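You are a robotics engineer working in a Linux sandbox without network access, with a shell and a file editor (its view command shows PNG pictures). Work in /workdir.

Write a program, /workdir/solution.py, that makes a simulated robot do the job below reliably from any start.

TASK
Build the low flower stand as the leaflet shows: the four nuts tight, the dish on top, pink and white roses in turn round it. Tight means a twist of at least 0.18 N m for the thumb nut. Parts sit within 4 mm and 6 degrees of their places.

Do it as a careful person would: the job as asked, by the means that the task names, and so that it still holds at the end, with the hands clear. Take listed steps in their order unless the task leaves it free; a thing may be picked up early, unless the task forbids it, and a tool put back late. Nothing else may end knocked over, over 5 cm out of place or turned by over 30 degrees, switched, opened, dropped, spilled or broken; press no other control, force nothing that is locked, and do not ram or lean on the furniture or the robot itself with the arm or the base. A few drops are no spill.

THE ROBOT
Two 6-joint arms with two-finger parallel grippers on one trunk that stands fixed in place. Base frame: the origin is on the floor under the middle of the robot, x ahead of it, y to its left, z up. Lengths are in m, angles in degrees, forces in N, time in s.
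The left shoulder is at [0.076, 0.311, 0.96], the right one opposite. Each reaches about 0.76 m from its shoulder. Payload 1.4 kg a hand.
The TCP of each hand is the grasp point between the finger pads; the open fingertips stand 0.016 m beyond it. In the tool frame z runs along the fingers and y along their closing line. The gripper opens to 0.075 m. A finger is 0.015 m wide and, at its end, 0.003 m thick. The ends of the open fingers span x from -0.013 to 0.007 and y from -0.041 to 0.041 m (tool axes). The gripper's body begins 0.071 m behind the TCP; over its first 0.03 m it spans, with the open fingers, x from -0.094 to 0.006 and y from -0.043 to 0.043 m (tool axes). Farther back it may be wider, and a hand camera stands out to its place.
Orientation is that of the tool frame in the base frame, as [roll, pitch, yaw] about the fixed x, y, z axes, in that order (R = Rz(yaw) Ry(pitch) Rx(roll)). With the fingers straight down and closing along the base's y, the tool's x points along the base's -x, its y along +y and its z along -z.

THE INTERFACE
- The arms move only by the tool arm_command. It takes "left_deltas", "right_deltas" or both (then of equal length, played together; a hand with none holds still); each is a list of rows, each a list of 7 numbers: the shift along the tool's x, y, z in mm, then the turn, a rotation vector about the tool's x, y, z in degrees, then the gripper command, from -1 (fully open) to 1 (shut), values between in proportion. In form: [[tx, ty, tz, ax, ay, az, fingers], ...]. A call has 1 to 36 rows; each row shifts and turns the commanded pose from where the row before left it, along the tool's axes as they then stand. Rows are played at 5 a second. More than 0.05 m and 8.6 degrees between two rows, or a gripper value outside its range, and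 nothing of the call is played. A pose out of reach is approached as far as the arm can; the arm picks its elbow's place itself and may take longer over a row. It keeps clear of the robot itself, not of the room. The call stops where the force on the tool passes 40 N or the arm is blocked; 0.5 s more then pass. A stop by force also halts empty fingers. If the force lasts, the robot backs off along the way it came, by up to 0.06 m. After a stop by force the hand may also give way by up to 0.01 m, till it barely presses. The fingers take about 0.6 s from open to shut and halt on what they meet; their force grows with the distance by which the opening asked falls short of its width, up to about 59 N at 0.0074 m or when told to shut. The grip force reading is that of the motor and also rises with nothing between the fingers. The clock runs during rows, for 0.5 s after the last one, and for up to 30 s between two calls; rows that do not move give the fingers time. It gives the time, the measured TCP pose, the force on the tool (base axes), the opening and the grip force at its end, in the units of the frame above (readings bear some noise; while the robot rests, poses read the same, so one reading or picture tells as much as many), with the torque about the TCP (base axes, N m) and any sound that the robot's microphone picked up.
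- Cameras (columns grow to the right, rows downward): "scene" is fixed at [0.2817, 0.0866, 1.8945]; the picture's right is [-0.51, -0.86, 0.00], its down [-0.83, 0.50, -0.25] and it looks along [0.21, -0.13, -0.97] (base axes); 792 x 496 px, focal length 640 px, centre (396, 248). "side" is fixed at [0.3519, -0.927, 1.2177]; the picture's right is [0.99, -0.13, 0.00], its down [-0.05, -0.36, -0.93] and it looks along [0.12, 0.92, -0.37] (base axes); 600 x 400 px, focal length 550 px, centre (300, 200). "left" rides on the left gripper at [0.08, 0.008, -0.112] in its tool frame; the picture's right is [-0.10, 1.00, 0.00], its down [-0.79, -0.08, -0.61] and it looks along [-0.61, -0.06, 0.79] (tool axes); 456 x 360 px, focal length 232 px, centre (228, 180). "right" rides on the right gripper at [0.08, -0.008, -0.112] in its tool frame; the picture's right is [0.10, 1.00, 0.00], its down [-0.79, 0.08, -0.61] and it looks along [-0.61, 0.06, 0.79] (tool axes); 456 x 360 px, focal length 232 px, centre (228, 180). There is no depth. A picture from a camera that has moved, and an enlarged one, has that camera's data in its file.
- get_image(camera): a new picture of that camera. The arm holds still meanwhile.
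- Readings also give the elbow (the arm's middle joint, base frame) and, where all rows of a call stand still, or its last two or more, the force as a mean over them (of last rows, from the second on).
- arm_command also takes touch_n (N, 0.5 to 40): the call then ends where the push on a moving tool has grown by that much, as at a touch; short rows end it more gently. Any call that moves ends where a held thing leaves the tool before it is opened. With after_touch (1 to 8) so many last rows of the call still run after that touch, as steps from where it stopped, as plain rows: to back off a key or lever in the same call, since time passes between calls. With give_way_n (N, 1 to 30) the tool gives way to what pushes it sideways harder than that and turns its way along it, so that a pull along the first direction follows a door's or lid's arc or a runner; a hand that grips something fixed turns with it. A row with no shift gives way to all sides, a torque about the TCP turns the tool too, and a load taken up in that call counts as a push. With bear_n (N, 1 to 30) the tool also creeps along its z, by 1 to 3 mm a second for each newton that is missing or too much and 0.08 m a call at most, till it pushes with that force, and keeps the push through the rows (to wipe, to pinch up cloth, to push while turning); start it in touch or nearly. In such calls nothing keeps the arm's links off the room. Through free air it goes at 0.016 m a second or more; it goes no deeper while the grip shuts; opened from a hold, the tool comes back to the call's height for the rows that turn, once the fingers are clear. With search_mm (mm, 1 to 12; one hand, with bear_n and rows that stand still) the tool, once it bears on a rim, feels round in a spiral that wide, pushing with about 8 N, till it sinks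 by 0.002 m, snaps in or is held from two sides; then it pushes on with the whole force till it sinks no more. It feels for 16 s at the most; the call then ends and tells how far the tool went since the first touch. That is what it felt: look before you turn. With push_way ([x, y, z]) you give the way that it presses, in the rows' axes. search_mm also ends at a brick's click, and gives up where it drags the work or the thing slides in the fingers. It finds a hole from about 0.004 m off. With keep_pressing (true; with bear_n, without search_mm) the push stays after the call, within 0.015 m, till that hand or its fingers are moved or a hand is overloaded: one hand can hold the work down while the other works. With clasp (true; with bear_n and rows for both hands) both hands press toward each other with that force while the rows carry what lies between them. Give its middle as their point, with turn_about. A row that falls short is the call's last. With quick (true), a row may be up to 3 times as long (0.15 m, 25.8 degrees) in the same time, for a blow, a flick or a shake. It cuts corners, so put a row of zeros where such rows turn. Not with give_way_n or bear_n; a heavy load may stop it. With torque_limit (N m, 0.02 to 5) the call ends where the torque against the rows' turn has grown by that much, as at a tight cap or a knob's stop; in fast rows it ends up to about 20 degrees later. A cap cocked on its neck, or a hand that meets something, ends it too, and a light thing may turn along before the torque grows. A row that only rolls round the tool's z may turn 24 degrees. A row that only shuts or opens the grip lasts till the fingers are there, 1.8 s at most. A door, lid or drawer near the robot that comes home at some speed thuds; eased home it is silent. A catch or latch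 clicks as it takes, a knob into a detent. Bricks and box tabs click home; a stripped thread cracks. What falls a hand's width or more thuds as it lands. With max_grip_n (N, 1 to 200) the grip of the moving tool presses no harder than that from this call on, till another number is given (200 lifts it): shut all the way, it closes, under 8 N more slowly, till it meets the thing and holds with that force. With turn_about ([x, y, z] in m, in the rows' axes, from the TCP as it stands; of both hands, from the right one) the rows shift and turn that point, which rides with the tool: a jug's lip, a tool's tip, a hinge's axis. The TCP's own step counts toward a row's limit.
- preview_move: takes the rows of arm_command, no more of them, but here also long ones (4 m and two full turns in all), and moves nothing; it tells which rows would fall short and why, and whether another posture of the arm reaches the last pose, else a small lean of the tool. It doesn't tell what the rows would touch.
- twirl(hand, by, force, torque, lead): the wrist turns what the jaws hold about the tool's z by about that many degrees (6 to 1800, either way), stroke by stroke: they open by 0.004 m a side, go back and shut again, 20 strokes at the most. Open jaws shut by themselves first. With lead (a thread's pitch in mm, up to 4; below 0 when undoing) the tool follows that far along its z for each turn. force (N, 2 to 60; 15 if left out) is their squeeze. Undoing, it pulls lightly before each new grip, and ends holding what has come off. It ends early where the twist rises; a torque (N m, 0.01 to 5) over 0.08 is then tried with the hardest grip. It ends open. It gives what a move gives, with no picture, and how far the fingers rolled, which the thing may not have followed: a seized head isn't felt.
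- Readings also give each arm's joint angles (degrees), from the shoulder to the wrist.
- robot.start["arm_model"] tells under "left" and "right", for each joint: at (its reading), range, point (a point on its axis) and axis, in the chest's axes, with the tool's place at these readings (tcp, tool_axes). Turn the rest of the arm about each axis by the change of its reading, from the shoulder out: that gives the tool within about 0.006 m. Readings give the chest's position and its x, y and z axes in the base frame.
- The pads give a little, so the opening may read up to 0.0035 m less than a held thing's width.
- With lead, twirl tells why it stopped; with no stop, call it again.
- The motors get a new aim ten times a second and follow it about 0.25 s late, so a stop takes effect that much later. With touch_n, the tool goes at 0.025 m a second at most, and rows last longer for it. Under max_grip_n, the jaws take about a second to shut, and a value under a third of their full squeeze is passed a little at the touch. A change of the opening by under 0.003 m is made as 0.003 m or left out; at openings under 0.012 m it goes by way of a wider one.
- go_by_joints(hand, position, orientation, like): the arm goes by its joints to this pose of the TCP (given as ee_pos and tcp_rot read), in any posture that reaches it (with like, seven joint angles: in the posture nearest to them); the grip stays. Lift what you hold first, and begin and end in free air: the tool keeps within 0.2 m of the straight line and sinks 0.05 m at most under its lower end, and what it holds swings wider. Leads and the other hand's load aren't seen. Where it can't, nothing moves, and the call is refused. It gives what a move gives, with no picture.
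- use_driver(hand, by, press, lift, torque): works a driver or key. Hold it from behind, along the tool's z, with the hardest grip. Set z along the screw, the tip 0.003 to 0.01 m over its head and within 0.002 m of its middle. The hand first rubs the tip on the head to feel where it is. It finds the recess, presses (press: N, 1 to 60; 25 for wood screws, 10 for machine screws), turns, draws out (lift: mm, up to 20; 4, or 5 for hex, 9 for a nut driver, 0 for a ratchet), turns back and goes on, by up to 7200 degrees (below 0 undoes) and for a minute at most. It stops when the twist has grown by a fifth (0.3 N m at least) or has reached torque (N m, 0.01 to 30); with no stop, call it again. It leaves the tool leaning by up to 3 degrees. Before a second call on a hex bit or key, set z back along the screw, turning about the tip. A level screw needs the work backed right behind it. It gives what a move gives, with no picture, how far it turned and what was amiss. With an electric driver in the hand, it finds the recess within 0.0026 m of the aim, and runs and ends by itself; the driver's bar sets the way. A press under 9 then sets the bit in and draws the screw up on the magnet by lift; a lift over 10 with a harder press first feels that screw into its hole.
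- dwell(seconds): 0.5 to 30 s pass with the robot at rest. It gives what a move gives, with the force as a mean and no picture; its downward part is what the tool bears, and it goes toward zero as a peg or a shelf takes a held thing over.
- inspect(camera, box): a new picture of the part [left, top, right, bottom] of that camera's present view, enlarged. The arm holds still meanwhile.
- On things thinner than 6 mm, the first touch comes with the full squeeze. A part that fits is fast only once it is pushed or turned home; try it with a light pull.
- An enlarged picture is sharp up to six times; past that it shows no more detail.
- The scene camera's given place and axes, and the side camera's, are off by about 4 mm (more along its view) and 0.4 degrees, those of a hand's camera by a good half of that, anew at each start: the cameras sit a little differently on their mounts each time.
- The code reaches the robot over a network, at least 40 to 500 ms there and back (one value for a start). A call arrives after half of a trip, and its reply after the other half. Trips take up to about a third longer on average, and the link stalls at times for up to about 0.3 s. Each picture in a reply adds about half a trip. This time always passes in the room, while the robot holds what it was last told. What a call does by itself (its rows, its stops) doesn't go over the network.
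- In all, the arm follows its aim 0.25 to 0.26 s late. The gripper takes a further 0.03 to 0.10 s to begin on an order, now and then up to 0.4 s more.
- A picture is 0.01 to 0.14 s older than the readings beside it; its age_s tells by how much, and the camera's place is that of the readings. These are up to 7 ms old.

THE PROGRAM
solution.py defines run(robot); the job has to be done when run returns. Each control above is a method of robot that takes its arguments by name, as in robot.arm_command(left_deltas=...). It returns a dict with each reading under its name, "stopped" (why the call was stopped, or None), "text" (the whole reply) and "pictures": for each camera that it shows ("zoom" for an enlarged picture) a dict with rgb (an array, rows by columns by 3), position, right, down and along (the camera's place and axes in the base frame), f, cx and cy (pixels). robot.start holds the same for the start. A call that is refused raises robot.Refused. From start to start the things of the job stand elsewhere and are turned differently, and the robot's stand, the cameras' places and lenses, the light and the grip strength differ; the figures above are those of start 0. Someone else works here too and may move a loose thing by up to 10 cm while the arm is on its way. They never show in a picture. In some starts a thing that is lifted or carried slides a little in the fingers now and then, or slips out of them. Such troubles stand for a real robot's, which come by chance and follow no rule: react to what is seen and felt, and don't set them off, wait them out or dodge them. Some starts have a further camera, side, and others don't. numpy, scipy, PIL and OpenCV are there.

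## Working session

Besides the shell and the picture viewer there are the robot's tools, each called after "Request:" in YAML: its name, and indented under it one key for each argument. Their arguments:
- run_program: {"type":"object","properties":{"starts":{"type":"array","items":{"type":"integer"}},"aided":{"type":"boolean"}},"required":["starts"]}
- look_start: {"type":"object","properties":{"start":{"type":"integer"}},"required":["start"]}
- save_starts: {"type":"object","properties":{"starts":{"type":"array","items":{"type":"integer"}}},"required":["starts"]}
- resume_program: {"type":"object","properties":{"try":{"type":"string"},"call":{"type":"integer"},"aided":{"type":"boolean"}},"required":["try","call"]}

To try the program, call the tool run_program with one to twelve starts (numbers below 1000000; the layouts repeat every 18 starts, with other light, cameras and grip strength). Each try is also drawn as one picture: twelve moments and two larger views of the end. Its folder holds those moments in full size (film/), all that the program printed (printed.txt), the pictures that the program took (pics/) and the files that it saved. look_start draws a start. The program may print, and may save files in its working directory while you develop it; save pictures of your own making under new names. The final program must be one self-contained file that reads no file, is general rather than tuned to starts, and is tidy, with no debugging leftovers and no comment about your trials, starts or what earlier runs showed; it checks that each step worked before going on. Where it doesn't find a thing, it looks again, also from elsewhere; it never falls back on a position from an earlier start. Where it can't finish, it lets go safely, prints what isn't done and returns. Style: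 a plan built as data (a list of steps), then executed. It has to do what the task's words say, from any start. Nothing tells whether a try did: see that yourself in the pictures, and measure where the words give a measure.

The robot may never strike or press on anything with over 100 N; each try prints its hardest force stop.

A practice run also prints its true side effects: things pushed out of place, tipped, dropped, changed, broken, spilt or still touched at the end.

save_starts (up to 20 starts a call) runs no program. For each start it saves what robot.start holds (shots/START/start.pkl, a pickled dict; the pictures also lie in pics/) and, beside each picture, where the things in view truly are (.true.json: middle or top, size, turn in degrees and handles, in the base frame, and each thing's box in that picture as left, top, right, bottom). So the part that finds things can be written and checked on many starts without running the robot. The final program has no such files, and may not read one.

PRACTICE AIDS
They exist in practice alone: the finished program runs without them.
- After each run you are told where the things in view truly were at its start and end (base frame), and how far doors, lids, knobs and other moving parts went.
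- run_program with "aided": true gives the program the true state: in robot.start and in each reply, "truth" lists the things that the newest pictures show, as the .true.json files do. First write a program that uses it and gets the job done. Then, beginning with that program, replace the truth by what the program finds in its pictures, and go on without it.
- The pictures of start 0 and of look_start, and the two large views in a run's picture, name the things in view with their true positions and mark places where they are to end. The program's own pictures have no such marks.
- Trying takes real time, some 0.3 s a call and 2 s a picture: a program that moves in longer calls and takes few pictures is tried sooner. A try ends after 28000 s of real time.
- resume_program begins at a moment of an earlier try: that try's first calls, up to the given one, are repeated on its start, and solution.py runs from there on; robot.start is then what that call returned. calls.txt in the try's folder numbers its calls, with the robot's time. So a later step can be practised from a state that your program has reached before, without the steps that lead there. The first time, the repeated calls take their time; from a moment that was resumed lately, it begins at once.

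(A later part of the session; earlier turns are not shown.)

```bash
cd /workdir/runs; sed -n '/^\[404 /,/^\[526 /p' 026_start30/log.txt | grep -E "hover|sunk|sits|fetch|watch|TROUBLE" | cut -c1-125 | head -36; echo; for s in 31 34; do grep -E "entered|sits post|DONE a post" 026_start$s/log.txt | cut -c1-90; done; cat 026_*/log.txt | grep -E "sits nut" | awk '{gsub(/[\[\]]/," ");printf "(%s %s %s %s %s) ",$5,$6,$7,$8,$9}'
```

```text
[405 826] fetch nut left 0.601932125456242 [0.46 0.37 0.74] 50.0
[418 859] watch -0.39 1.87
[427 876] hover [-2.27  5.19 -5.85  0.8   0.6  -0.01] [ 0.5  -1.6   1.2  -1.3  -0.36  0.67]
[432 886] hover [ -2.31   4.81 -10.34   0.87   0.79   0.2 ] [ 0.5  -1.6   1.2  -1.3  -0.28  0.61]
[437 895] hover [ -2.31   3.99 -11.81   1.13   0.8    0.16] [ 0.5  -1.6   1.2  -1.3  -0.43  0.76]
[442 904] hover [ -2.11   3.54 -14.81   1.3    0.37  -0.11] [ 0.48 -1.6   1.2  -1.3  -0.3   0.87]
[443 908] sunk [-1.53 -1.71  2.23  0.04  1.06 -0.31]
[453 922] hover [-2.55  2.86 -9.53 -0.25  0.84 -0.03] [ 0.38 -1.6   1.2  -1.3  -0.12  0.67]
[458 931] hover [ -1.94   5.37 -11.99   0.46   0.64   0.07] [ 0.5  -1.6   1.2  -1.3  -0.24  0.65]
[463 940] hover [ -2.53   4.57 -11.51   0.79   0.69   0.07] [ 0.5  -1.6   1.2  -1.3  -0.36  0.63]
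[468 950] hover [ -3.09   4.98 -10.5    1.31   0.89   0.12] [ 0.5  -1.6   1.2  -1.3  -0.27  0.72]
[469 954] sunk [-0.61 -0.64  4.86  0.48  0.78 -0.36]
[472 955] sits nut [-0.6  -1.97 10.18  0.19  0.81 -0.44]
[479 967] hover [ -3.66   4.04 -13.36   1.26   0.83   0.06] [ 0.47 -1.6   1.2  -1.3  -0.27  0.58]
[484 976] hover [ -3.45   3.66 -12.83   0.41   0.66   0.07] [ 0.49 -1.6   1.2  -1.3  -0.26  0.62]
[489 986] hover [ -3.09   4.59 -13.62   1.14   0.76   0.01] [ 0.46 -1.6   1.2  -1.3  -0.4   0.72]
[494 995] hover [ -3.18   4.47 -13.9    0.88   0.6    0.01] [ 0.5  -1.6   1.2  -1.3  -0.28  0.78]
[495 999] sunk [ 0.18 -2.87  4.14  0.19  0.66 -0.05]
[498 1001] sits nut [-0.31 -1.16  6.93  0.68  0.6  -0.35]
[505 1013] hover [ -1.74   4.18 -11.24   0.21   0.6    0.27] [ 0.5  -1.6   1.2  -1.3  -0.35  0.79]
[510 1022] hover [ -2.65   6.96 -17.85   1.1    0.74   0.07] [ 0.5  -1.6   1.2  -1.3  -0.52  0.8 ]
[515 1032] hover [ -3.85   6.12 -16.19   1.23   0.64   0.22] [ 0.5  -1.6   1.2  -1.3  -0.4   0.82]
[520 1041] hover [ -3.98   4.59 -13.3   -0.42   0.3   -0.03] [ 0.5  -1.6   1.2  -1.3  -0.35  0.66]
[521 1046] sunk [ 0.51 -5.28  5.66 -0.13  0.37 -0.03]
[524 1047] sits nut [-0.09 -2.49 12.28 -0.73 -0.17 -0.1 ]
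[525 1049] TROUBLE the nut does not go onto its place
[530 1072] watch -0.4 1.94
[539 1090] hover [ -2.15   6.5  -11.82   1.66   0.73   0.2 ] [ 0.5  -1.6   1.2  -1.3  -0.44  0.71]
[544 1099] hover [ -2.23   5.79 -15.91   0.99   0.3    0.17] [ 0.5  -1.6   1.2  -1.3  -0.38  0.76]
[549 1108] hover [ -2.88   5.97 -15.01   0.91   0.62   0.01] [ 0.5  -1.6   1.2  -1.3  -0.44  0.9 ]
[554 1118] hover [ -1.94   5.38 -15.31   0.52   0.44   0.13] [ 0.5  -1.6   1.2  -1.3  -0.42  0.9 ]
[555 1122] sunk [-1.18 -3.52  5.82  0.56  1.08 -0.31]
[558 1124] sits nut [-0.52 -4.63 16.62  0.57  0.53 -0.37]
[565 1135] hover [-1.78 -0.31 -0.6   0.26  0.95  0.26] [ 0.1   0.14  0.5  -0.22 -0.4   0.21]
[570 1144] hover [-0.39  0.46 -1.42 -0.03  0.35 -0.04] [ 0.04  0.46  0.61 -0.16 -0.45  0.14]
[571 1148] sunk [-0.54  0.03  0.19  0.35  0.01 -0.06]

[47 90] entered [-1.4  -1.21 -6.84 -0.05 -0.02  0.13]
[51 96] sits post [-0.86  0.28 -0.37  0.2   0.86 -0.41]
[55 100] DONE a post 61
[77 156] entered [-3.5   2.32  0.03  0.34  0.51 -0.19]
[86 175] entered [ -0.91  -0.79 -13.75  -0.51   0.29  -0.05]
[90 180] sits post [-0.28  0.11  0.2  -0.16  0.05  0.11]
[94 184] DONE a post 84
[114 226] entered [-1.29 -0.76 -9.38 -0.38  0.27  0.51]
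[118 231] sits post [-0.21  0.15 -0.13  0.05  0.2   0.07]
[122 236] DONE a post 52
[147 301] entered [-3.7   3.3  -0.2   0.84  0.04  0.26]
[158 325] entered [ -1.61  -0.92 -15.01  -0.43   0.49  -0.08]
[162 330] sits post [ 0.17 -0.01  0.24  0.28  0.16 -1.11]
[166 335] DONE a post 99
[42 87] entered [-2.25 -2.27 -8.39 -1.09  0.48 -0.06]
[46 92] sits post [ 0.16  0.16 -0.09  0.08 -0.34 -0.26]
[50 97] DONE a post 56
[72 146] entered [-1.66 -1.4  -8.33 -0.25  0.27 -0.22]
[76 151] sits post [-0.35  0.19  0.65  0.32  0.34 -0.24]
[80 155] DONE a post 58
[100 191] entered [-1.58 -1.44 -6.62 -0.69  0.35  0.11]
[104 196] sits post [-0.19  0.1  -1.96 -0.14  0.31 -0.27]
[112 214] entered [-0.58 -5.38 -1.8  -0.47 -0.4  -0.41]
[117 226] entered [-1.61 -1.67 -5.98 -0.58  0.41 -0.09]
[121 231] sits post [-0.17  0.06 -2.83 -0.08  0.34  0.13]
[129 249] entered [-0.87 -1.21 -8.7   0.06  0.19  0.21]
[133 254] sits post [-0.04 -0.48  0.41 -0.76 -0.11  0.07]
[137 259] DONE a post 103
[162 311] entered [ -1.22  -1.07 -10.06  -0.     0.11  -0.08]
[166 316] sits post [-0.18  0.1   0.09 -0.14 -0.06  0.1 ]
[170 320] DONE a post 62
(0.01 0.91 -0.07 0.81 0.11) (-0.65 1.11 0.09 0.33 -0.45) (0.3 0.31 0.11 0.09 -0.8) (0.55 0.51 -0. 0.14 -0.33) (1.2 0.11 -0.03 -0.15 0.03) (-0.59 1.03 0.22 1.35 -0.28) (-0.1 0.99 -0.02 0.28 -0.07) (-0.04 0.4 0.01 0.7 -0.14) (-1.01 0.36 0.05 0.32 -0.82) (-0.12 -0.04 -0.04 0.42 -0.59) (-0.07 -0.08 0.01 0.12 -1.27) (-0. 0.45 0.15 0.71 0.06) (-1. 0.24 -0.2 -0.29 0.1) (0.56 1.51 0.05 0.73 -1.35) (-1.26 0.77 -0.04 0.07 -1.21) (-0.46 0.04 0.22 0.67 -0.03) (-1.82 -0.75 4.93 0.29 0.32) (-0.32 -0.38 -0.09 1.18 -0.16) (0.26 0.83 -0.28 0.43 -0.51) (-0.6 -1.97 10.18 0.19 0.81) (-0.31 -1.16 6.93 0.68 0.6) (-0.09 -2.49 12.28 -0.73 -0.17) (-0.52 -4.63 16.62 0.57 0.53) (0.13 0.36 0.24 0.51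 -0.17) (0.03 0.26 -0.13 0.26 0.12) (0.94 0.52 -0.01 0.39 -0.4) (0.1 0.57 -0.04 0.13 0.13) (-0.54 -0.25 0.05 0.42 -0.55) (-1.19 -0.01 0.16 0.28 -0.84) (0.1 -0.14 -0.01 0.56 -0.56) (0.86 1.55 -0.33 -1.59 -1.13) (-0.18 0.21 0.06 0.22 -0.72) (0.26 -0.13 -0.01 -0.24 -1.01) 
```

```bash
cd /workdir; wc -l dev/*.py; cat mk.sh; cat dev/geo.py dev/vis.py
```

```text
   208 dev/arm.py
    79 dev/chain.py
   106 dev/dbg.py
    58 dev/dims.py
    13 dev/e1.py
     4 dev/e10.py
    20 dev/e11.py
    37 dev/e12.py
    40 dev/e2.py
    31 dev/e3.py
    33 dev/e4.py
     9 dev/e5.py
    44 dev/e6.py
    29 dev/e7.py
    32 dev/e8.py
     6 dev/e9.py
    75 dev/find.py
    91 dev/geo.py
    65 dev/off.py
    99 dev/parts.py
   358 dev/room.py
   336 dev/vis.py
   438 dev/work.py
   233 dev/work_old.py
  2444 total
#!/bin/bash
cd /workdir/dev; cat geo.py vis.py chain.py parts.py find.py arm.py room.py dbg.py "$@" > ../solution.py
import collections
import contextlib
import copy
import functools
import itertools
import math

import cv2
import numpy as np
from scipy.linalg import block_diag
from scipy.spatial import ConvexHull
from scipy.spatial.transform import Rotation

MM = 0.001
DEG = math.pi / 180
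UP = np.array([0.0, 0.0, 1.0])


# ---------------------------------------------------------------- poses

def rot(vector):
    return cv2.Rodrigues(np.asarray(vector, float))[0]


def rotvec(R):
    sine = np.array([R[2, 1] - R[1, 2], R[0, 2] - R[2, 0], R[1, 0] - R[0, 1]]) / 2
    size, cosine = math.sqrt(sine @ sine), (R[0, 0] + R[1, 1] + R[2, 2] - 1) / 2
    if cosine < -0.9:
        return Rotation.from_matrix(R).as_rotvec()
    return sine * (math.atan2(size, cosine) / size if size > 1e-9 else 1.0)


def pose(R, p):
    T = np.eye(4)
    T[:3, :3], T[:3, 3] = R, p
    return T


def upright(p, yaw=0.0):
    return pose(rot(UP * yaw), p)


def spun(T, degrees):
    return T @ upright((0, 0, 0), degrees * DEG)


def inv(T):
    return pose(T[:3, :3].T, -T[:3, :3].T @ T[:3, 3])


def apply(T, points):
    return np.asarray(points, float) @ T[:3, :3].T + T[:3, 3]


def shifted(T, step):
    return pose(T[:3, :3], T[:3, 3] + step)


def nudged(T, twist):
    """T shifted by twist[:3] and turned about its own origin by twist[3:], in base axes."""
    return pose(rot(twist[3:]) @ T[:3, :3], T[:3, 3] + twist[:3])


def twist_to(A, B):
    return np.concatenate([B[:3, 3] - A[:3, 3], rotvec(B[:3, :3] @ A[:3, :3].T)])


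def yaw_of(T):
    return math.atan2(T[1, 0], T[0, 0])


def lean_of(T):
    return math.acos(min(1.0, T[2, 2]))


def wrap(angle, period=2 * math.pi):
    return (angle + period / 2) % period - period / 2


def norm(v):
    return np.linalg.norm(v, axis=-1)


def unit(v):
    return v / np.maximum(norm(v), 1e-12)[..., None]


def heading(angle):
    return np.array([math.cos(angle), math.sin(angle), 0.0])


# ---------------------------------------------------------------- shapes

CORNERS = [(1, 1), (-1, 1), (-1, -1), (1, -1)]
FACETS = unit(np.array([way for way in itertools.product((-1.0, 0.0, 1.0), repeat=3) if any(way)]))


class Shape:
    """Edges that a camera can see, and convex lumps that hide edges and stand in the way."""

    def __init__(self):
        self.lines, self.rings, self.skins, self.lumps, self.hulls = [], [], [], [], []

    def lump(self, corners):
        corners = np.asarray(corners, float)
        planes = np.unique(ConvexHull(corners).equations.round(7), axis=0)
        middle = (corners.min(0) + corners.max(0)) / 2
        self.lumps.append((planes, middle, norm(corners - middle).max()))
        self.hulls.append(corners[ConvexHull(corners).simplices])
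        return self

    def ball(self, middle, radius):
        self.lumps.append((np.column_stack([FACETS, -FACETS @ middle - radius]), middle, 1.15 * radius))
        return self

    def square(self, x, y, z, half_x, half_y):
        corners = [np.array([x + a * half_x, y + b * half_y, z]) for a, b in CORNERS]
        self.lines += [(corners[i - 1], corners[i]) for i in range(4)]
        return corners

    def box(self, x, y, half_x, half_y, low, high):
        below, above = (self.square(x, y, z, half_x, half_y) for z in (low, high))
        self.lines += list(zip(below, above))
        return self.lump(below + above)

    def ring(self, x, y, z, radius):
        self.rings.append((np.array([x, y, z]), radius))
        return self

    def lathe(self, profile, x=0.0, y=0.0, outline=True):
        """A convex solid of revolution; the profile lists (radius, height) from below."""
        if outline:
            self.skins += [(np.array([x, y, 0.0]), a, b) for a, b in zip(profile, profile[1:])]
        angles = np.arange(16) * math.pi / 8
        return self.lump([(x + r * math.cos(a), y + r * math.sin(a), z) for r, z in profile for a in angles])

    def edges(self, eye, step):
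        """Points on the edges as seen from eye, about step apart, and their directions."""
        points, ways = [np.zeros((0, 3))], [np.zeros((0, 3))]

        def spread(length, least=2):
            n = int(np.clip(round(length / step), least, 48))
            return (np.arange(n) + 0.5) / n

        for a, b in self.lines:
            s = 0.1 + 0.8 * spread(math.dist(a, b))
            points.append(a + s[:, None] * (b - a))
            ways.append(np.tile(b - a, (len(s), 1)))
        for middle, radius in self.rings:
            s = 2 * math.pi * spread(2 * math.pi * radius, 10)
            points.append(middle + radius * np.stack([np.cos(s), np.sin(s), 0 * s], 1))
            ways.append(np.stack([-np.sin(s), np.cos(s), 0 * s], 1))
        for middle, (r0, z0), (r1, z1) in self.skins:
            e = eye - middle
            cosine = (r0 + (r1 - r0) * (e[2] - z0) / (z1 - z0)) / max(math.hypot(e[0], e[1]), 1e-6)
            if abs(cosine) < 1:
                s = spread(math.hypot(r1 - r0, z1 - z0), 1)
                for sign in (1, -1):
                    out = heading(math.atan2(e[1], e[0]) + sign * math.acos(cosine))
                    a, b = middle + r0 * out + z0 * UP, middle + r1 * out + z1 * UP
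                    points.append(a + s[:, None] * (b - a))
                    ways.append(np.tile(b - a, (len(s), 1)))
        return np.vstack(points), unit(np.vstack(ways))

    def bounds(self):
        """A ball round all the lumps."""
        corners = np.array([middle + sign * radius for _, middle, radius in self.lumps for sign in (1, -1)])
        centre = (corners.min(0) + corners.max(0)) / 2
        return centre, max(math.dist(middle, centre) + radius for _, middle, radius in self.lumps)

    def surface(self):
        """Points all over the lumps, the closer together the smaller the lump."""
        points = []
        for triangles, (_, _, radius) in zip(self.hulls, self.lumps):
            step = np.clip(radius / 4, 5 * MM, 11 * MM)
            spread = [triangles.reshape(-1, 3)]
            for triangle in triangles:
                n = int(norm(triangle - np.roll(triangle, 1, 0)).max() / step) + 1
                spread.append(np.array([(i, j, n - i - j) for i in range(n + 1) for j in range(n + 1 - i)]) @ triangle / n)
            spread = np.vstack(spread)
            points.append(spread[np.unique(np.round(spread / step), axis=0, return_index=True)[1]])
        return np.vstack(points)

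    def hides(self, points, eye, margin=-0.15 * MM):
        hidden = np.zeros(len(points), bool)
        rays = eye - points
        lengths = (rays * rays).sum(1)
        for planes, middle, radius in self.lumps:
            along = np.clip(((middle - points) * rays).sum(1) / lengths, 0, 1)
            near = np.flatnonzero(~hidden & (norm(points + along[:, None] * rays - middle) < radius + abs(margin)))
            if len(near):
                height = points[near] @ planes[:, :3].T + planes[:, 3] - margin
                rate = rays[near] @ planes[:, :3].T
                t = -height / np.where(np.abs(rate) < 1e-12, 1e-12, rate)
                enter = np.where(rate < 0, t, 0).max(1)
                leave = np.where(rate >= 0, t, 1).min(1)
                hidden[near] = np.maximum(enter, 0) < np.minimum(leave, 1)
        return hidden

    def clearance(self, points, beyond):
        """A lower bound of each point's distance from the lumps; a rough one past beyond."""
        gap = np.full(len(points), 1.0)
        for planes, middle, radius in self.lumps:
            rough = norm(points - middle) - radius
            near = rough < beyond
            if near.any():
                rough[near] = np.maximum(rough[near], (points[near] @ planes[:, :3].T + planes[:, 3]).max(1))
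            gap = np.minimum(gap, rough)
        return gap


class Body:
    """A shape at a pose. With a holder it rides on that body."""

    tint, lost = None, False

    def __init__(self, name, shape, T, holder=None, margin=-0.15 * MM):
        self.name, self.shape, self.holder, self.margin = name, shape, holder, margin
        self.T = T

    @property
    def T(self):
        return self.seat if self.holder is None else self.holder.T @ self.seat

    @T.setter
    def T(self, T):
        self.seat = T if self.holder is None else inv(self.holder.T) @ T

    @property
    def p(self):
        return self.T[:3, 3]

    def ride(self, holder):
        T, self.holder = self.T, holder
        self.T = T

    def lineage(self):
        return [self] + (self.holder.lineage() if self.holder else [])


# ---------------------------------------------------------------- pictures

PAD = 120


def camera_pose(picture):
    u, _, v = np.linalg.svd(np.column_stack([picture["right"], picture["down"], picture["along"]]))
    return pose(u @ v, picture["position"])


class View:
    """One picture. Its camera is a Body, shared by all pictures taken from that very place."""

    def __init__(self, picture, camera, screens=()):
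        self.rgb = np.asarray(picture["rgb"], np.float32)
        self.smooth = cv2.GaussianBlur(self.rgb, (0, 0), 0.7)
        self.f, self.centre = picture["f"], np.array([picture["cx"], picture["cy"]]) - 0.5
        self.size = np.array(self.rgb.shape[1::-1])
        self.camera, self.screens, self.maps = camera, list(screens), None

    def project(self, points):
        c = apply(inv(self.camera.T), points)
        return self.centre + self.f * c[..., :2] / np.maximum(c[..., 2:], 1e-3)

    def ray(self, pixel):
        flat = (np.asarray(pixel, float) - self.centre) / self.f
        return np.concatenate([flat, np.ones_like(flat[..., :1])], -1) @ self.camera.T[:3, :3].T

    def on_level(self, pixel, z):
        ray = self.ray(pixel)
        return self.camera.p + ray * (z - self.camera.p[2]) / ray[..., 2:]

    def colours(self, pixels):
        pixels = np.asarray(pixels, np.float32)
        grid = pixels.reshape(pixels.shape[0], -1, 2)
        found = cv2.remap(self.smooth, grid[..., 0], grid[..., 1], cv2.INTER_CUBIC, borderMode=cv2.BORDER_REPLICATE)
        return found.reshape(*pixels.shape[:-1], 3)

    def shows(self, points, bodies, border=4):
        pixels = self.project(points)
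        seen = np.all((pixels > border) & (pixels < self.size - 1 - border), 1)
        seen &= (points - self.camera.p) @ self.camera.T[:3, 2] > 0.02
        for body in itertools.chain(bodies, self.screens):
            if seen.any():
                back = inv(body.T)
                seen[seen] = ~body.shape.hides(apply(back, points[seen]), apply(back, self.camera.p), body.margin)
        return seen

    def outline(self, body, bodies, spacing=6.0):
        """The visible edge points of a body and their directions, in the body's frame."""
        eye = apply(inv(body.T), self.camera.p)
        points, ways = body.shape.edges(eye, spacing * max(norm(eye), 0.1) / self.f)
        keep = norm(np.cross(ways, unit(points - eye))) > 0.15
        keep[keep] = self.shows(apply(body.T, points[keep]), bodies)
        return points[keep], ways[keep]

    def trace(self, body, points, ways):
        """Pixels and edge normals of such points, and how a shift of each point moves its edge."""
        R = self.camera.T[:3, :3]
        world = apply(body.T, points)
        c = (world - self.camera.p) @ R
        flat = c[:, :2] / c[:, 2:]
        d = ways @ body.T[:3, :3].T @ R
        along = unit(d[:, :2] - flat * d[:, 2:])
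        normals = along[:, ::-1] * [1, -1]
        slope = np.column_stack([normals, -(normals * flat).sum(1)]) * (self.f / c[:, 2:]) @ R.T
        return self.centre + self.f * flat, normals, world, slope

    def find_edges(self, pixels, normals, reach):
        """For each pixel, how far along its normal the likeliest edge lies, and how sure that is."""
        offsets = np.arange(-int(2 * reach) - 3, int(2 * reach) + 4) * 1.0
        sideways = np.array([-1.5, 0, 1.5])[None, None, :, None] * (normals[:, ::-1] * [1, -1])[:, None, None]
        profile = self.colours(pixels[:, None, None] + offsets[None, :, None, None] * normals[:, None, None]
                               + sideways).mean(2)
        steep = norm(profile[:, 2:] - profile[:, :-2]) / 2
        before, here, after = steep[:, :-2], steep[:, 1:-1], steep[:, 2:]
        where = offsets[2:-2] + 0.5 * (before - after) / np.minimum(before - 2 * here + after, -1e-6)
        sure = here ** 2 / (here ** 2 + 6.0 ** 2) * ((here >= before) & (here > after) & (here > 2.5))
        best = np.argmax(sure * np.exp(-0.5 * (where / reach) ** 2) * (1 + here / 100), 1)
        rows = np.arange(len(pixels))
        return np.where(sure[rows, best] > 0, where[rows, best], 99.0), sure[rows, best]

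    def edge_maps(self):
        """For twelve directions, how much each pixel looks like an edge with that normal."""
        if self.maps is None:
            dx, dy = (cv2.Sobel(self.smooth, cv2.CV_32F, *d, scale=1 / 8) for d in ((1, 0), (0, 1)))
            xx, xy, yy = (dx * dx).sum(2), (dx * dy).sum(2), (dy * dy).sum(2)
            self.maps = []
            for k in range(12):
                c, s = math.cos(k * math.pi / 12), math.sin(k * math.pi / 12)
                power = np.maximum(c * c * xx + 2 * c * s * xy + s * s * yy, 0)
                fits = power / (power + 8.0 ** 2) * (power / (xx + yy + 1e-3)) ** 3
                fits = cv2.GaussianBlur(fits, (0, 0), 0.8) - 0.7 * cv2.GaussianBlur(fits, (0, 0), 4.0)
                self.maps.append(np.pad(fits, PAD))
        return self.maps

    def best_shift(self, pixels, normals, reach):
        """The shift of up to reach pixels that lays these edges best on the picture's, and its score."""
        reach = int(min(reach, PAD - 20))
        maps = self.edge_maps()
        bins = np.round(np.arctan2(normals[:, 1], normals[:, 0]) * 12 / math.pi).astype(int) % 12
        score = np.zeros((2 * reach + 1, 2 * reach + 1), np.float32)
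        corners = np.clip(np.round(pixels), -19, self.size + 18).astype(int) + PAD - reach
        for k, (x, y) in zip(bins, corners):
            score += maps[k][y:y + 2 * reach + 1, x:x + 2 * reach + 1]
        y, x = np.mgrid[-reach:reach + 1, -reach:reach + 1]
        score *= 1 - 0.15 * (x ** 2 + y ** 2) / reach ** 2
        best = np.unravel_index(np.argmax(score), score.shape)
        return np.array([x[best], y[best]], float), float(score[best])


def doubt(shift, turn, height=None, lean=None):
    """The covariance of a pose in base axes, from standard deviations in mm and degrees."""
    height, lean = shift if height is None else height, turn if lean is None else lean
    return np.diag([shift * MM, shift * MM, height * MM, lean * DEG, lean * DEG, turn * DEG]) ** 2


def fit(views, targets, bodies, free, reaches=(4, 3, 2, 1.5, 1.2, 1.0), first=None):
    """Move the free bodies till the targets' edges lie on those in the views.

    free maps each to the doubt of its first seat. Returns, for each view and target, how many
    edge points are in sight and how many of them were found.
    """
    slots = {body: slice(6 * i, 6 * i + 6) for i, body in enumerate(free)}
    first = first or {body: body.seat for body in free}
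    trust = block_diag(*[np.linalg.inv(covariance) for covariance in free.values()])
    for turn, reach in enumerate(reaches):
        if turn % 2 == 0:
            outlines = {(v, b): v.outline(b, bodies) for v in views for b in targets}
        matches = []
        for (view, body), (points, ways) in outlines.items():
            if len(points):
                pixels, normals, _, _ = view.trace(body, points, ways)
                offsets, sure = view.find_edges(pixels, normals, reach)
                matches.append((view, body, points, ways, pixels + offsets[:, None] * normals, sure))
        for _ in range(2):
            H = trust.copy()
            g = trust @ np.concatenate([twist_to(body.T, body.T @ inv(body.seat) @ first[body]) for body in free])
            counts = {}
            for view, body, points, ways, found, sure in matches:
                pixels, normals, world, slope = view.trace(body, points, ways)
                error = ((found - pixels) * normals).sum(1)
                weight = sure / (1 + (error / (0.5 * reach)) ** 2) ** 2 / 0.7 ** 2
                A = np.zeros((len(points), len(trust)))
                for movers, sign in ((body.lineage(), 1), (view.camera.lineage(), -1)):
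                    for mover in filter(slots.get, movers):
                        A[:, slots[mover]] += sign * np.hstack([slope, np.cross(world - mover.p, slope)])
                H += A.T @ (A * weight[:, None])
                g += A.T @ (weight * error)
                counts[view, body] = (len(points), int(((np.abs(error) < 1.0) & (sure > 0.2)).sum()))
            step = np.linalg.solve(H, g)
            for body, slot in slots.items():
                body.T = nudged(body.T, step[slot])
    covariance = np.linalg.inv(H)
    for body, slot in slots.items():
        body.doubt = covariance[slot, slot]
    return counts


def seek(view, mover, covariance, targets, bodies, reach, guesses=None, tries=1):
    """Move one body till the targets lie on their edges, which may be up to reach pixels from a guess."""
    first, centre, found = mover.seat, mover.p, []
    outlines = [(b, *view.outline(b, bodies, 5.0)) for b in targets]
    if sum(len(points) for _, points, _ in outlines) < 8:
        return 0, 0
    for mover.T in guesses or [mover.T]:
        traces = [view.trace(*outline) for outline in outlines]
        pixels, normals, world = (np.vstack([t[i] for t in traces]) for i in range(3))
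        shift, score = view.best_shift(pixels, normals, reach)
        point, sign = world.mean(0), -1 if mover in view.camera.lineage() else 1
        slopes = (view.project(point + MM * np.eye(3)) - view.project(point)).T / MM
        A = sign * np.hstack([slopes, np.cross(point - centre, slopes)])
        found.append((score, nudged(mover.T, covariance @ A.T @ np.linalg.solve(A @ covariance @ A.T + np.eye(2), shift))))
    results = []
    for _, mover.T in sorted(found, key=lambda f: -f[0])[:tries]:
        counts = fit([view], targets, bodies, {mover: covariance}, (3, 2.5, 2, 1.5, 1.2, 1), {mover: first})
        results.append((tally(counts), mover.seat, mover.doubt))
    count, mover.seat, mover.doubt = max(results, key=lambda r: r[0][1])
    return count


def tally(counts, view=None, body=None):
    """Edge points in sight and edge points found, of one view or body or of all."""
    rows = [n for (v, b), n in counts.items() if view in (None, v) and body in (None, b)]
    return sum(n[0] for n in rows), sum(n[1] for n in rows)
```

```bash
cd /workdir; cat dev/chain.py dev/parts.py dev/find.py
```

```text
# ---------------------------------------------------------------- kinematics

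JOINTS = [0, 1, 3, 4, 5, 6]
AXES = np.eye(3)[[2, 1, 1, 1, 2, 0]]
STRAIGHT = np.array([0, 0, 90, 0, 90, 0]) * DEG


def hand(azimuth, tilt, p):
    """A tool pose whose fingers close level and lean by tilt from straight down toward azimuth."""
    return pose(rot(UP * azimuth) @ rot([0, -tilt, 0]) @ np.diag([-1.0, 1.0, -1.0]), p)


def turned(axis, angle):
    c, s = math.cos(angle), math.sin(angle)
    if axis[2]:
        return np.array([[c, -s, 0], [s, c, 0], [0, 0, 1]])
    if axis[1]:
        return np.array([[c, 0, s], [0, 1, 0], [-s, 0, c]])
    return np.array([[1, 0, 0], [0, c, -s], [0, s, c]])


class Chain:
    """An arm's links. Angles count from the posture with the forearm and the fingers straight ahead."""

    def __init__(self, model, chest):
        points, axes = np.array(model["point"])[JOINTS] + chest, unit(np.array(model["axis"])[JOINTS])
        T = np.eye(4)
        for i, change in enumerate(STRAIGHT - np.array(model["at"])[JOINTS] * DEG):
            R = rot(axes[i] * change)
            joint = pose(R, points[i] - R @ points[i])
            points[i], axes[i] = apply(T, points[i]), T[:3, :3] @ axes[i]
            T = T @ joint
        tcp = apply(T, np.array(model["tcp"]) + chest)
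        self.signs = np.round((axes * AXES).sum(1))
        self.limits = np.sort((np.array(model["range"])[JOINTS] * DEG - STRAIGHT[:, None]) * self.signs[:, None])
        points[0, 2], points[:, 1], points[4, 2] = points[1, 2], points[0, 1], points[5, 2]
        points[5] = points[4]
        self.origin = points[0]
        self.links = np.diff(np.vstack([points, tcp]), axis=0)
        self.ahead = hand(0, math.pi / 2, np.zeros(3))[:3, :3]

    def frames(self, q):
        """The joints' places followed by the TCP, the joints' axes, and the tool's axes."""
        R, points, axes = np.eye(3), [self.origin], []
        for axis, angle, link in zip(AXES, q, self.links):
            R = R @ turned(axis, angle)
            axes.append(R @ axis)
            points.append(points[-1] + R @ link)
        return np.array(points), np.array(axes), R @ self.ahead

    def tool(self, q):
        points, _, R = self.frames(q)
        return pose(R, points[-1])

    def jacobian(self, q, point=None):
        points, axes, _ = self.frames(q)
        return np.vstack([np.cross(axes, (points[-1] if point is None else point) - points[:-1]).T, axes.T])

    def angles(self, T):
        """The elbow-up joint angles for a tool pose; the elbow is straight if it lies too far."""
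        R = T[:3, :3] @ self.ahead.T
        wrist = T[:3, 3] - R @ self.links[5] - self.origin
        swing = math.atan2(wrist[1], wrist[0])
        R = turned(AXES[0], -swing) @ R
        pitch, yaw = math.atan2(-R[2, 0], R[0, 0]), math.asin(max(-1, min(1, R[1, 0])))
        reach = (complex(math.hypot(wrist[0], wrist[1]) - self.links[0, 0], -wrist[2])
                 - complex(self.links[3, 0], -self.links[3, 2]) * complex(math.cos(pitch), math.sin(pitch)))
        upper, fore = (complex(link[0], -link[2]) for link in self.links[1:3])
        cosine = (abs(reach) ** 2 - abs(upper) ** 2 - abs(fore) ** 2) / (2 * abs(upper * fore))
        elbow = math.acos(max(-1, min(1, cosine))) - np.angle(fore / upper)
        shoulder = np.angle(reach / (upper + fore * complex(math.cos(elbow), math.sin(elbow))))
        return np.array([swing, shoulder, elbow, wrap(pitch - shoulder - elbow), yaw, math.atan2(-R[1, 2], R[1, 1])])

    def leeway(self, q):
        """The least angle between a joint and its end, or between the elbow and its stretched state."""
        stretched = -math.atan2(self.links[2, 0], self.links[2, 2])
        return min((q - self.limits[:, 0]).min(), (self.limits[:, 1] - q).min(), (q[2] - stretched - 14 * DEG) / 2)




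# ---------------------------------------------------------------- the kit, in mm

def turned_part(profile, shape=None, outline=True):
    return (shape or Shape()).lathe(np.array(profile) * MM, outline=outline)


def block(half_x, half_y, height):
    return Shape().box(0, 0, half_x * MM, half_y * MM, 0, height * MM)


TABLE = 0.74
SOCKETS = [np.array([a * 66, b * 66, 0]) * MM for a, b in CORNERS]
HOLES = [58 * MM * heading((22.5 + 45 * k) * DEG) for k in range(8)]
POST_SLOTS = [np.array([x, 0, 8]) * MM for x in (-81, -27, 27, 81)]
ROSE_SLOTS = [np.array([x, y, 8]) * MM for x in (-90, -30, 30, 90) for y in (-30, 30)]
SOCKET_TOP, SOCKET_FLOOR, SHOULDER, STUD_TIP = 40 * MM, 4 * MM, 170 * MM, 184 * MM
PLATE_TOP, BOSS_TOP, FOAM, STEM_DEPTH = 3 * MM, 23 * MM, 58 * MM, 26 * MM
THREAD, PITCH = 6 * MM, 1 * MM
TIGHT = 0.33  # N m as the motors read it: the 0.18 that is asked for, and a margin for their friction


def base_shape():
    shape = block(82.5, 82.5, 20)
    for x, y, _ in SOCKETS:
        shape.box(x, y, 11 * MM, 11 * MM, 20 * MM, SOCKET_TOP).square(x, y, SOCKET_TOP, 6.15 * MM, 6.15 * MM)
    return shape


def plate_shape():
    shape = turned_part([(18, 3), (18, 18.5), (14.7, 23)], block(80, 80, 3))
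    shape.ring(0, 0, PLATE_TOP, 18 * MM).ring(0, 0, BOSS_TOP, 14.7 * MM)
    for x, y, _ in SOCKETS:
        shape.ring(x, y, PLATE_TOP, 3.75 * MM)
    return shape


def dish_shape():
    shape = Shape()
    for profile in ([(33.8, 0), (33.8, 21)], [(62, 22), (68.7, 28), (79.1, 58)], [(12, 58), (12, 80.7)],
                    [(14.8, 80.7), (17.8, 88.5)]):
        turned_part(profile, shape)
    turned_part([(17.8, 88.5), (20, 95), (10, 104)], shape, outline=False)
    for radius, z in ((33.8, 0), (79.2, 58.7), (75.7, 58.7), (12, 58), (14.8, 80.7)):
        shape.ring(0, 0, z * MM, radius * MM)
    for x, y, _ in HOLES:
        shape.ring(x, y, FOAM, 4 * MM)
    return shape


def rose_shape():
    shape = turned_part([(14.6, 36.6), (16.3, 43)], turned_part([(3.3, 0.5), (3.3, 36.6)]))
    turned_part([(16.3, 43), (19, 49), (10, 57)], shape, outline=False)
    return shape.ring(0, 0, 0, 2.7 * MM).ring(0, 0, 36.6 * MM, 14.6 * MM)


def nut_shape():
    shape = turned_part([(12.4, 0), (12.4, 13.3), (10.9, 16.8), (6.4, 20.6), (2, 22)])
    return shape.ring(0, 0, 0, 12.4 * MM).ring(0, 0, 13.3 * MM, 12.4 * MM)


def post_shape():
    shape = Shape().box(0, 0, 6 * MM, 6 * MM, 1 * MM, SHOULDER)
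    shape.square(0, 0, 0, 5 * MM, 5 * MM)
    return turned_part([(2.9, 170), (2.9, 180), (0.8, 184)], shape)


def leaflet_shape():
    shape = Shape()
    left, right = (np.array([(0, y, 0), (102, y, 280), (204, y, 0)]) * MM for y in (207, -207))
    shape.lines += [(left[0], right[0]), (left[0], left[1]), (right[0], right[1]), (left[1], right[1])]
    return shape.lump(np.vstack([left, right]))


SHAPES = {"base": base_shape(), "plate": plate_shape(), "dish": dish_shape(), "rose": rose_shape(), "nut": nut_shape(),
          "post": post_shape(), "post rack": block(110, 30, 41), "rose rack": block(115.5, 52.7, 28),
          "leaflet": leaflet_shape()}


TRUNK = Body("trunk", Shape().box(0, 0, 0.176, 0.44, 0.5, 0.868).box(0.06, 0.305, 0.054, 0.054, 0.86, 1.02)
             .box(0.06, -0.305, 0.054, 0.054, 0.86, 1.02), np.eye(4))


@functools.lru_cache(maxsize=None)
def gripper_shape(opening):
    """The fingers, their carriers and the housing in the tool frame, at an opening in whole mm."""
    shape = Shape()
    for side in (1, -1):
        def corners(*rows):
            return [np.array([x, side * (opening / 2 + y), z]) * MM for x, y, z in rows]
        tip = corners((6.2, 0, 15), (-5.7, 0, 15), (6.2, 2.9, 15), (-5.7, 2.9, 15))
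        knee = corners((-27.5, 0, -14), (5.9, 7.8, -11.4), (6, 0, -14), (-27.5, 5, -14))
        root = corners((5.8, 26, -54.5), (6, 0, -55), (-80, 0, -55), (-80, 22, -55))
        shape.lump(tip + knee).lump(knee + root)
        shape.lines += [(tip[0], tip[1]), (tip[1], knee[0]), (tip[2], knee[1]), (knee[1], root[0]), (tip[0], tip[2])]
    for half, near, far in ((max(opening / 2 + 28, 45), -55, -71), (45, -71, -101)):
        shape.lump(np.array(list(itertools.product((-94, 7), (-half, half), (near, far)))) * MM)
    return shape


# ---------------------------------------------------------------- spotting things by their colours

GRID = np.stack(np.meshgrid(np.arange(0.05, 1.0, 0.003), np.arange(-0.75, 0.8, 0.003), indexing="ij"), -1)


def ramp(x, low, high):
    return np.clip((x - low) / (high - low), 0, 1)


def tints(rgb):
    """How much each place of a view from above looks like each tint."""
    r, g, b = np.moveaxis(rgb, -1, 0)
    bright = np.maximum((r + g + b) / 3, 1)
    ground = cv2.morphologyEx(cv2.GaussianBlur(bright, (0, 0), 2), cv2.MORPH_OPEN, np.ones((61, 61)))
    light, warm = ramp(bright / ground, 1.3, 1.7), ramp((r - b) / bright, 0.16, 0.34)
    dark = (1 - light) * (1 - warm)
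    return {"dark": dark * ramp(ground, 170, 140), "any": 1 - dark, "gold": 0.4 * (1 - dark) + 0.6 * warm,
            "pale": light * (1 - ramp((r - b) / bright, 0.18, 0.3)), "green": ramp((2 * g - r - b) / bright, 0.35, 0.55),
            "bright": ramp(bright / np.percentile(bright, 25), 1.3, 1.7)}


def oblong(half_x, half_y, n):
    """Points round an oblong, n a side."""
    s = np.linspace(-1, 1, n, endpoint=False)
    one = np.ones(n)
    return np.vstack([np.column_stack(side) for side in ((s, one), (one, -s), (-s, -one), (-one, s))]) * [half_x, half_y]


def circle(radius, n):
    return np.array([radius * heading(2 * math.pi * k / n)[:2] for k in range(n)])


def patch(half_x, half_y, rim):
    inside = np.vstack([oblong(half_x - 7, half_y - 7, 7), oblong(0.6 * half_x, 0.3 * half_y, 2)])
    return inside, oblong(half_x + rim, half_y + rim, 6)


# name: tint, level (mm), angle after which it looks the same (degrees), points of that tint, points on the table
LOOKS = {
    "dish": ("green", 58, 0, np.vstack([circle(68, 16), circle(42, 8)]), circle(90, 20)),
    "plate": ("any", 3, 90, *patch(80, 80, 8)),
    "base": ("pale", 20, 90, np.vstack([oblong(74, 40, 3), oblong(40, 74, 3)]), oblong(92, 92, 6)),
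    "rose rack": ("any", 24, 180, *patch(115, 52, 15)),
    "post rack": ("gold", 32, 180, *patch(112, 31, 12)),
    "leaflet": ("bright", 0, 360, np.array([(12, y) for y in range(-190, 191, 38)]),
                np.array([(-12, y) for y in range(-200, 201, 80)] + [(x, y) for x in range(10, 41, 6) for y in (-245, 245)])),
    "nut": ("gold", 12, 0, np.vstack([circle(7, 8), circle(3, 4)]), circle(20, 12)),
}


def spot(view, name, known, where=True):
    """Scores and poses at which a thing may stand on the table, in what the known bodies leave in sight."""
    tint, level, period, inside, outside = LOOKS[name]
    points = np.dstack([GRID, np.full(GRID.shape[:2], TABLE + level * MM)])
    maps = tints(view.colours(view.project(points)))
    coarse = points[::2, ::2]
    seen = view.shows(coarse.reshape(-1, 3), known).reshape(coarse.shape[:2]).astype(np.uint8)
    seen = cv2.erode(cv2.resize(seen, GRID.shape[1::-1], interpolation=cv2.INTER_NEAREST), np.ones((3, 3))) > 0
    layers = [(np.pad(np.where(seen, maps[t], unseen), 90).astype(np.float32), offsets)
              for t, unseen, offsets in ((tint, 0.2, inside), ("dark", 0.7, outside))]
    yaws = np.arange(-period / 2, period / 2 + 0.1, 4) * DEG
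    scores = np.full((len(yaws), *seen.shape), -1, np.float32)
    for score, yaw in zip(scores, yaws):
        for layer, offsets in layers:
            cells = np.round(offsets @ rot(UP * yaw)[:2, :2].T / 3).astype(int) + 90
            score += sum(layer[i:i + len(score), j:j + score.shape[1]] for i, j in cells) / len(cells)
        score[:] = cv2.GaussianBlur(score, (0, 0), 1.0)
    best, found = np.where(where, scores.max(0), -1), []
    while len(found) < 4 and best.max() > max([0.45] + [score - 0.3 for score, _ in found]):
        i, j = np.unravel_index(np.argmax(best), best.shape)
        found.append((float(best[i, j]), upright((*GRID[i, j], TABLE), yaws[np.argmax(scores[:, i, j])])))
        best[norm(GRID - GRID[i, j]) < 0.8 * np.median(norm(outside)) * MM] = -1
    return found
```

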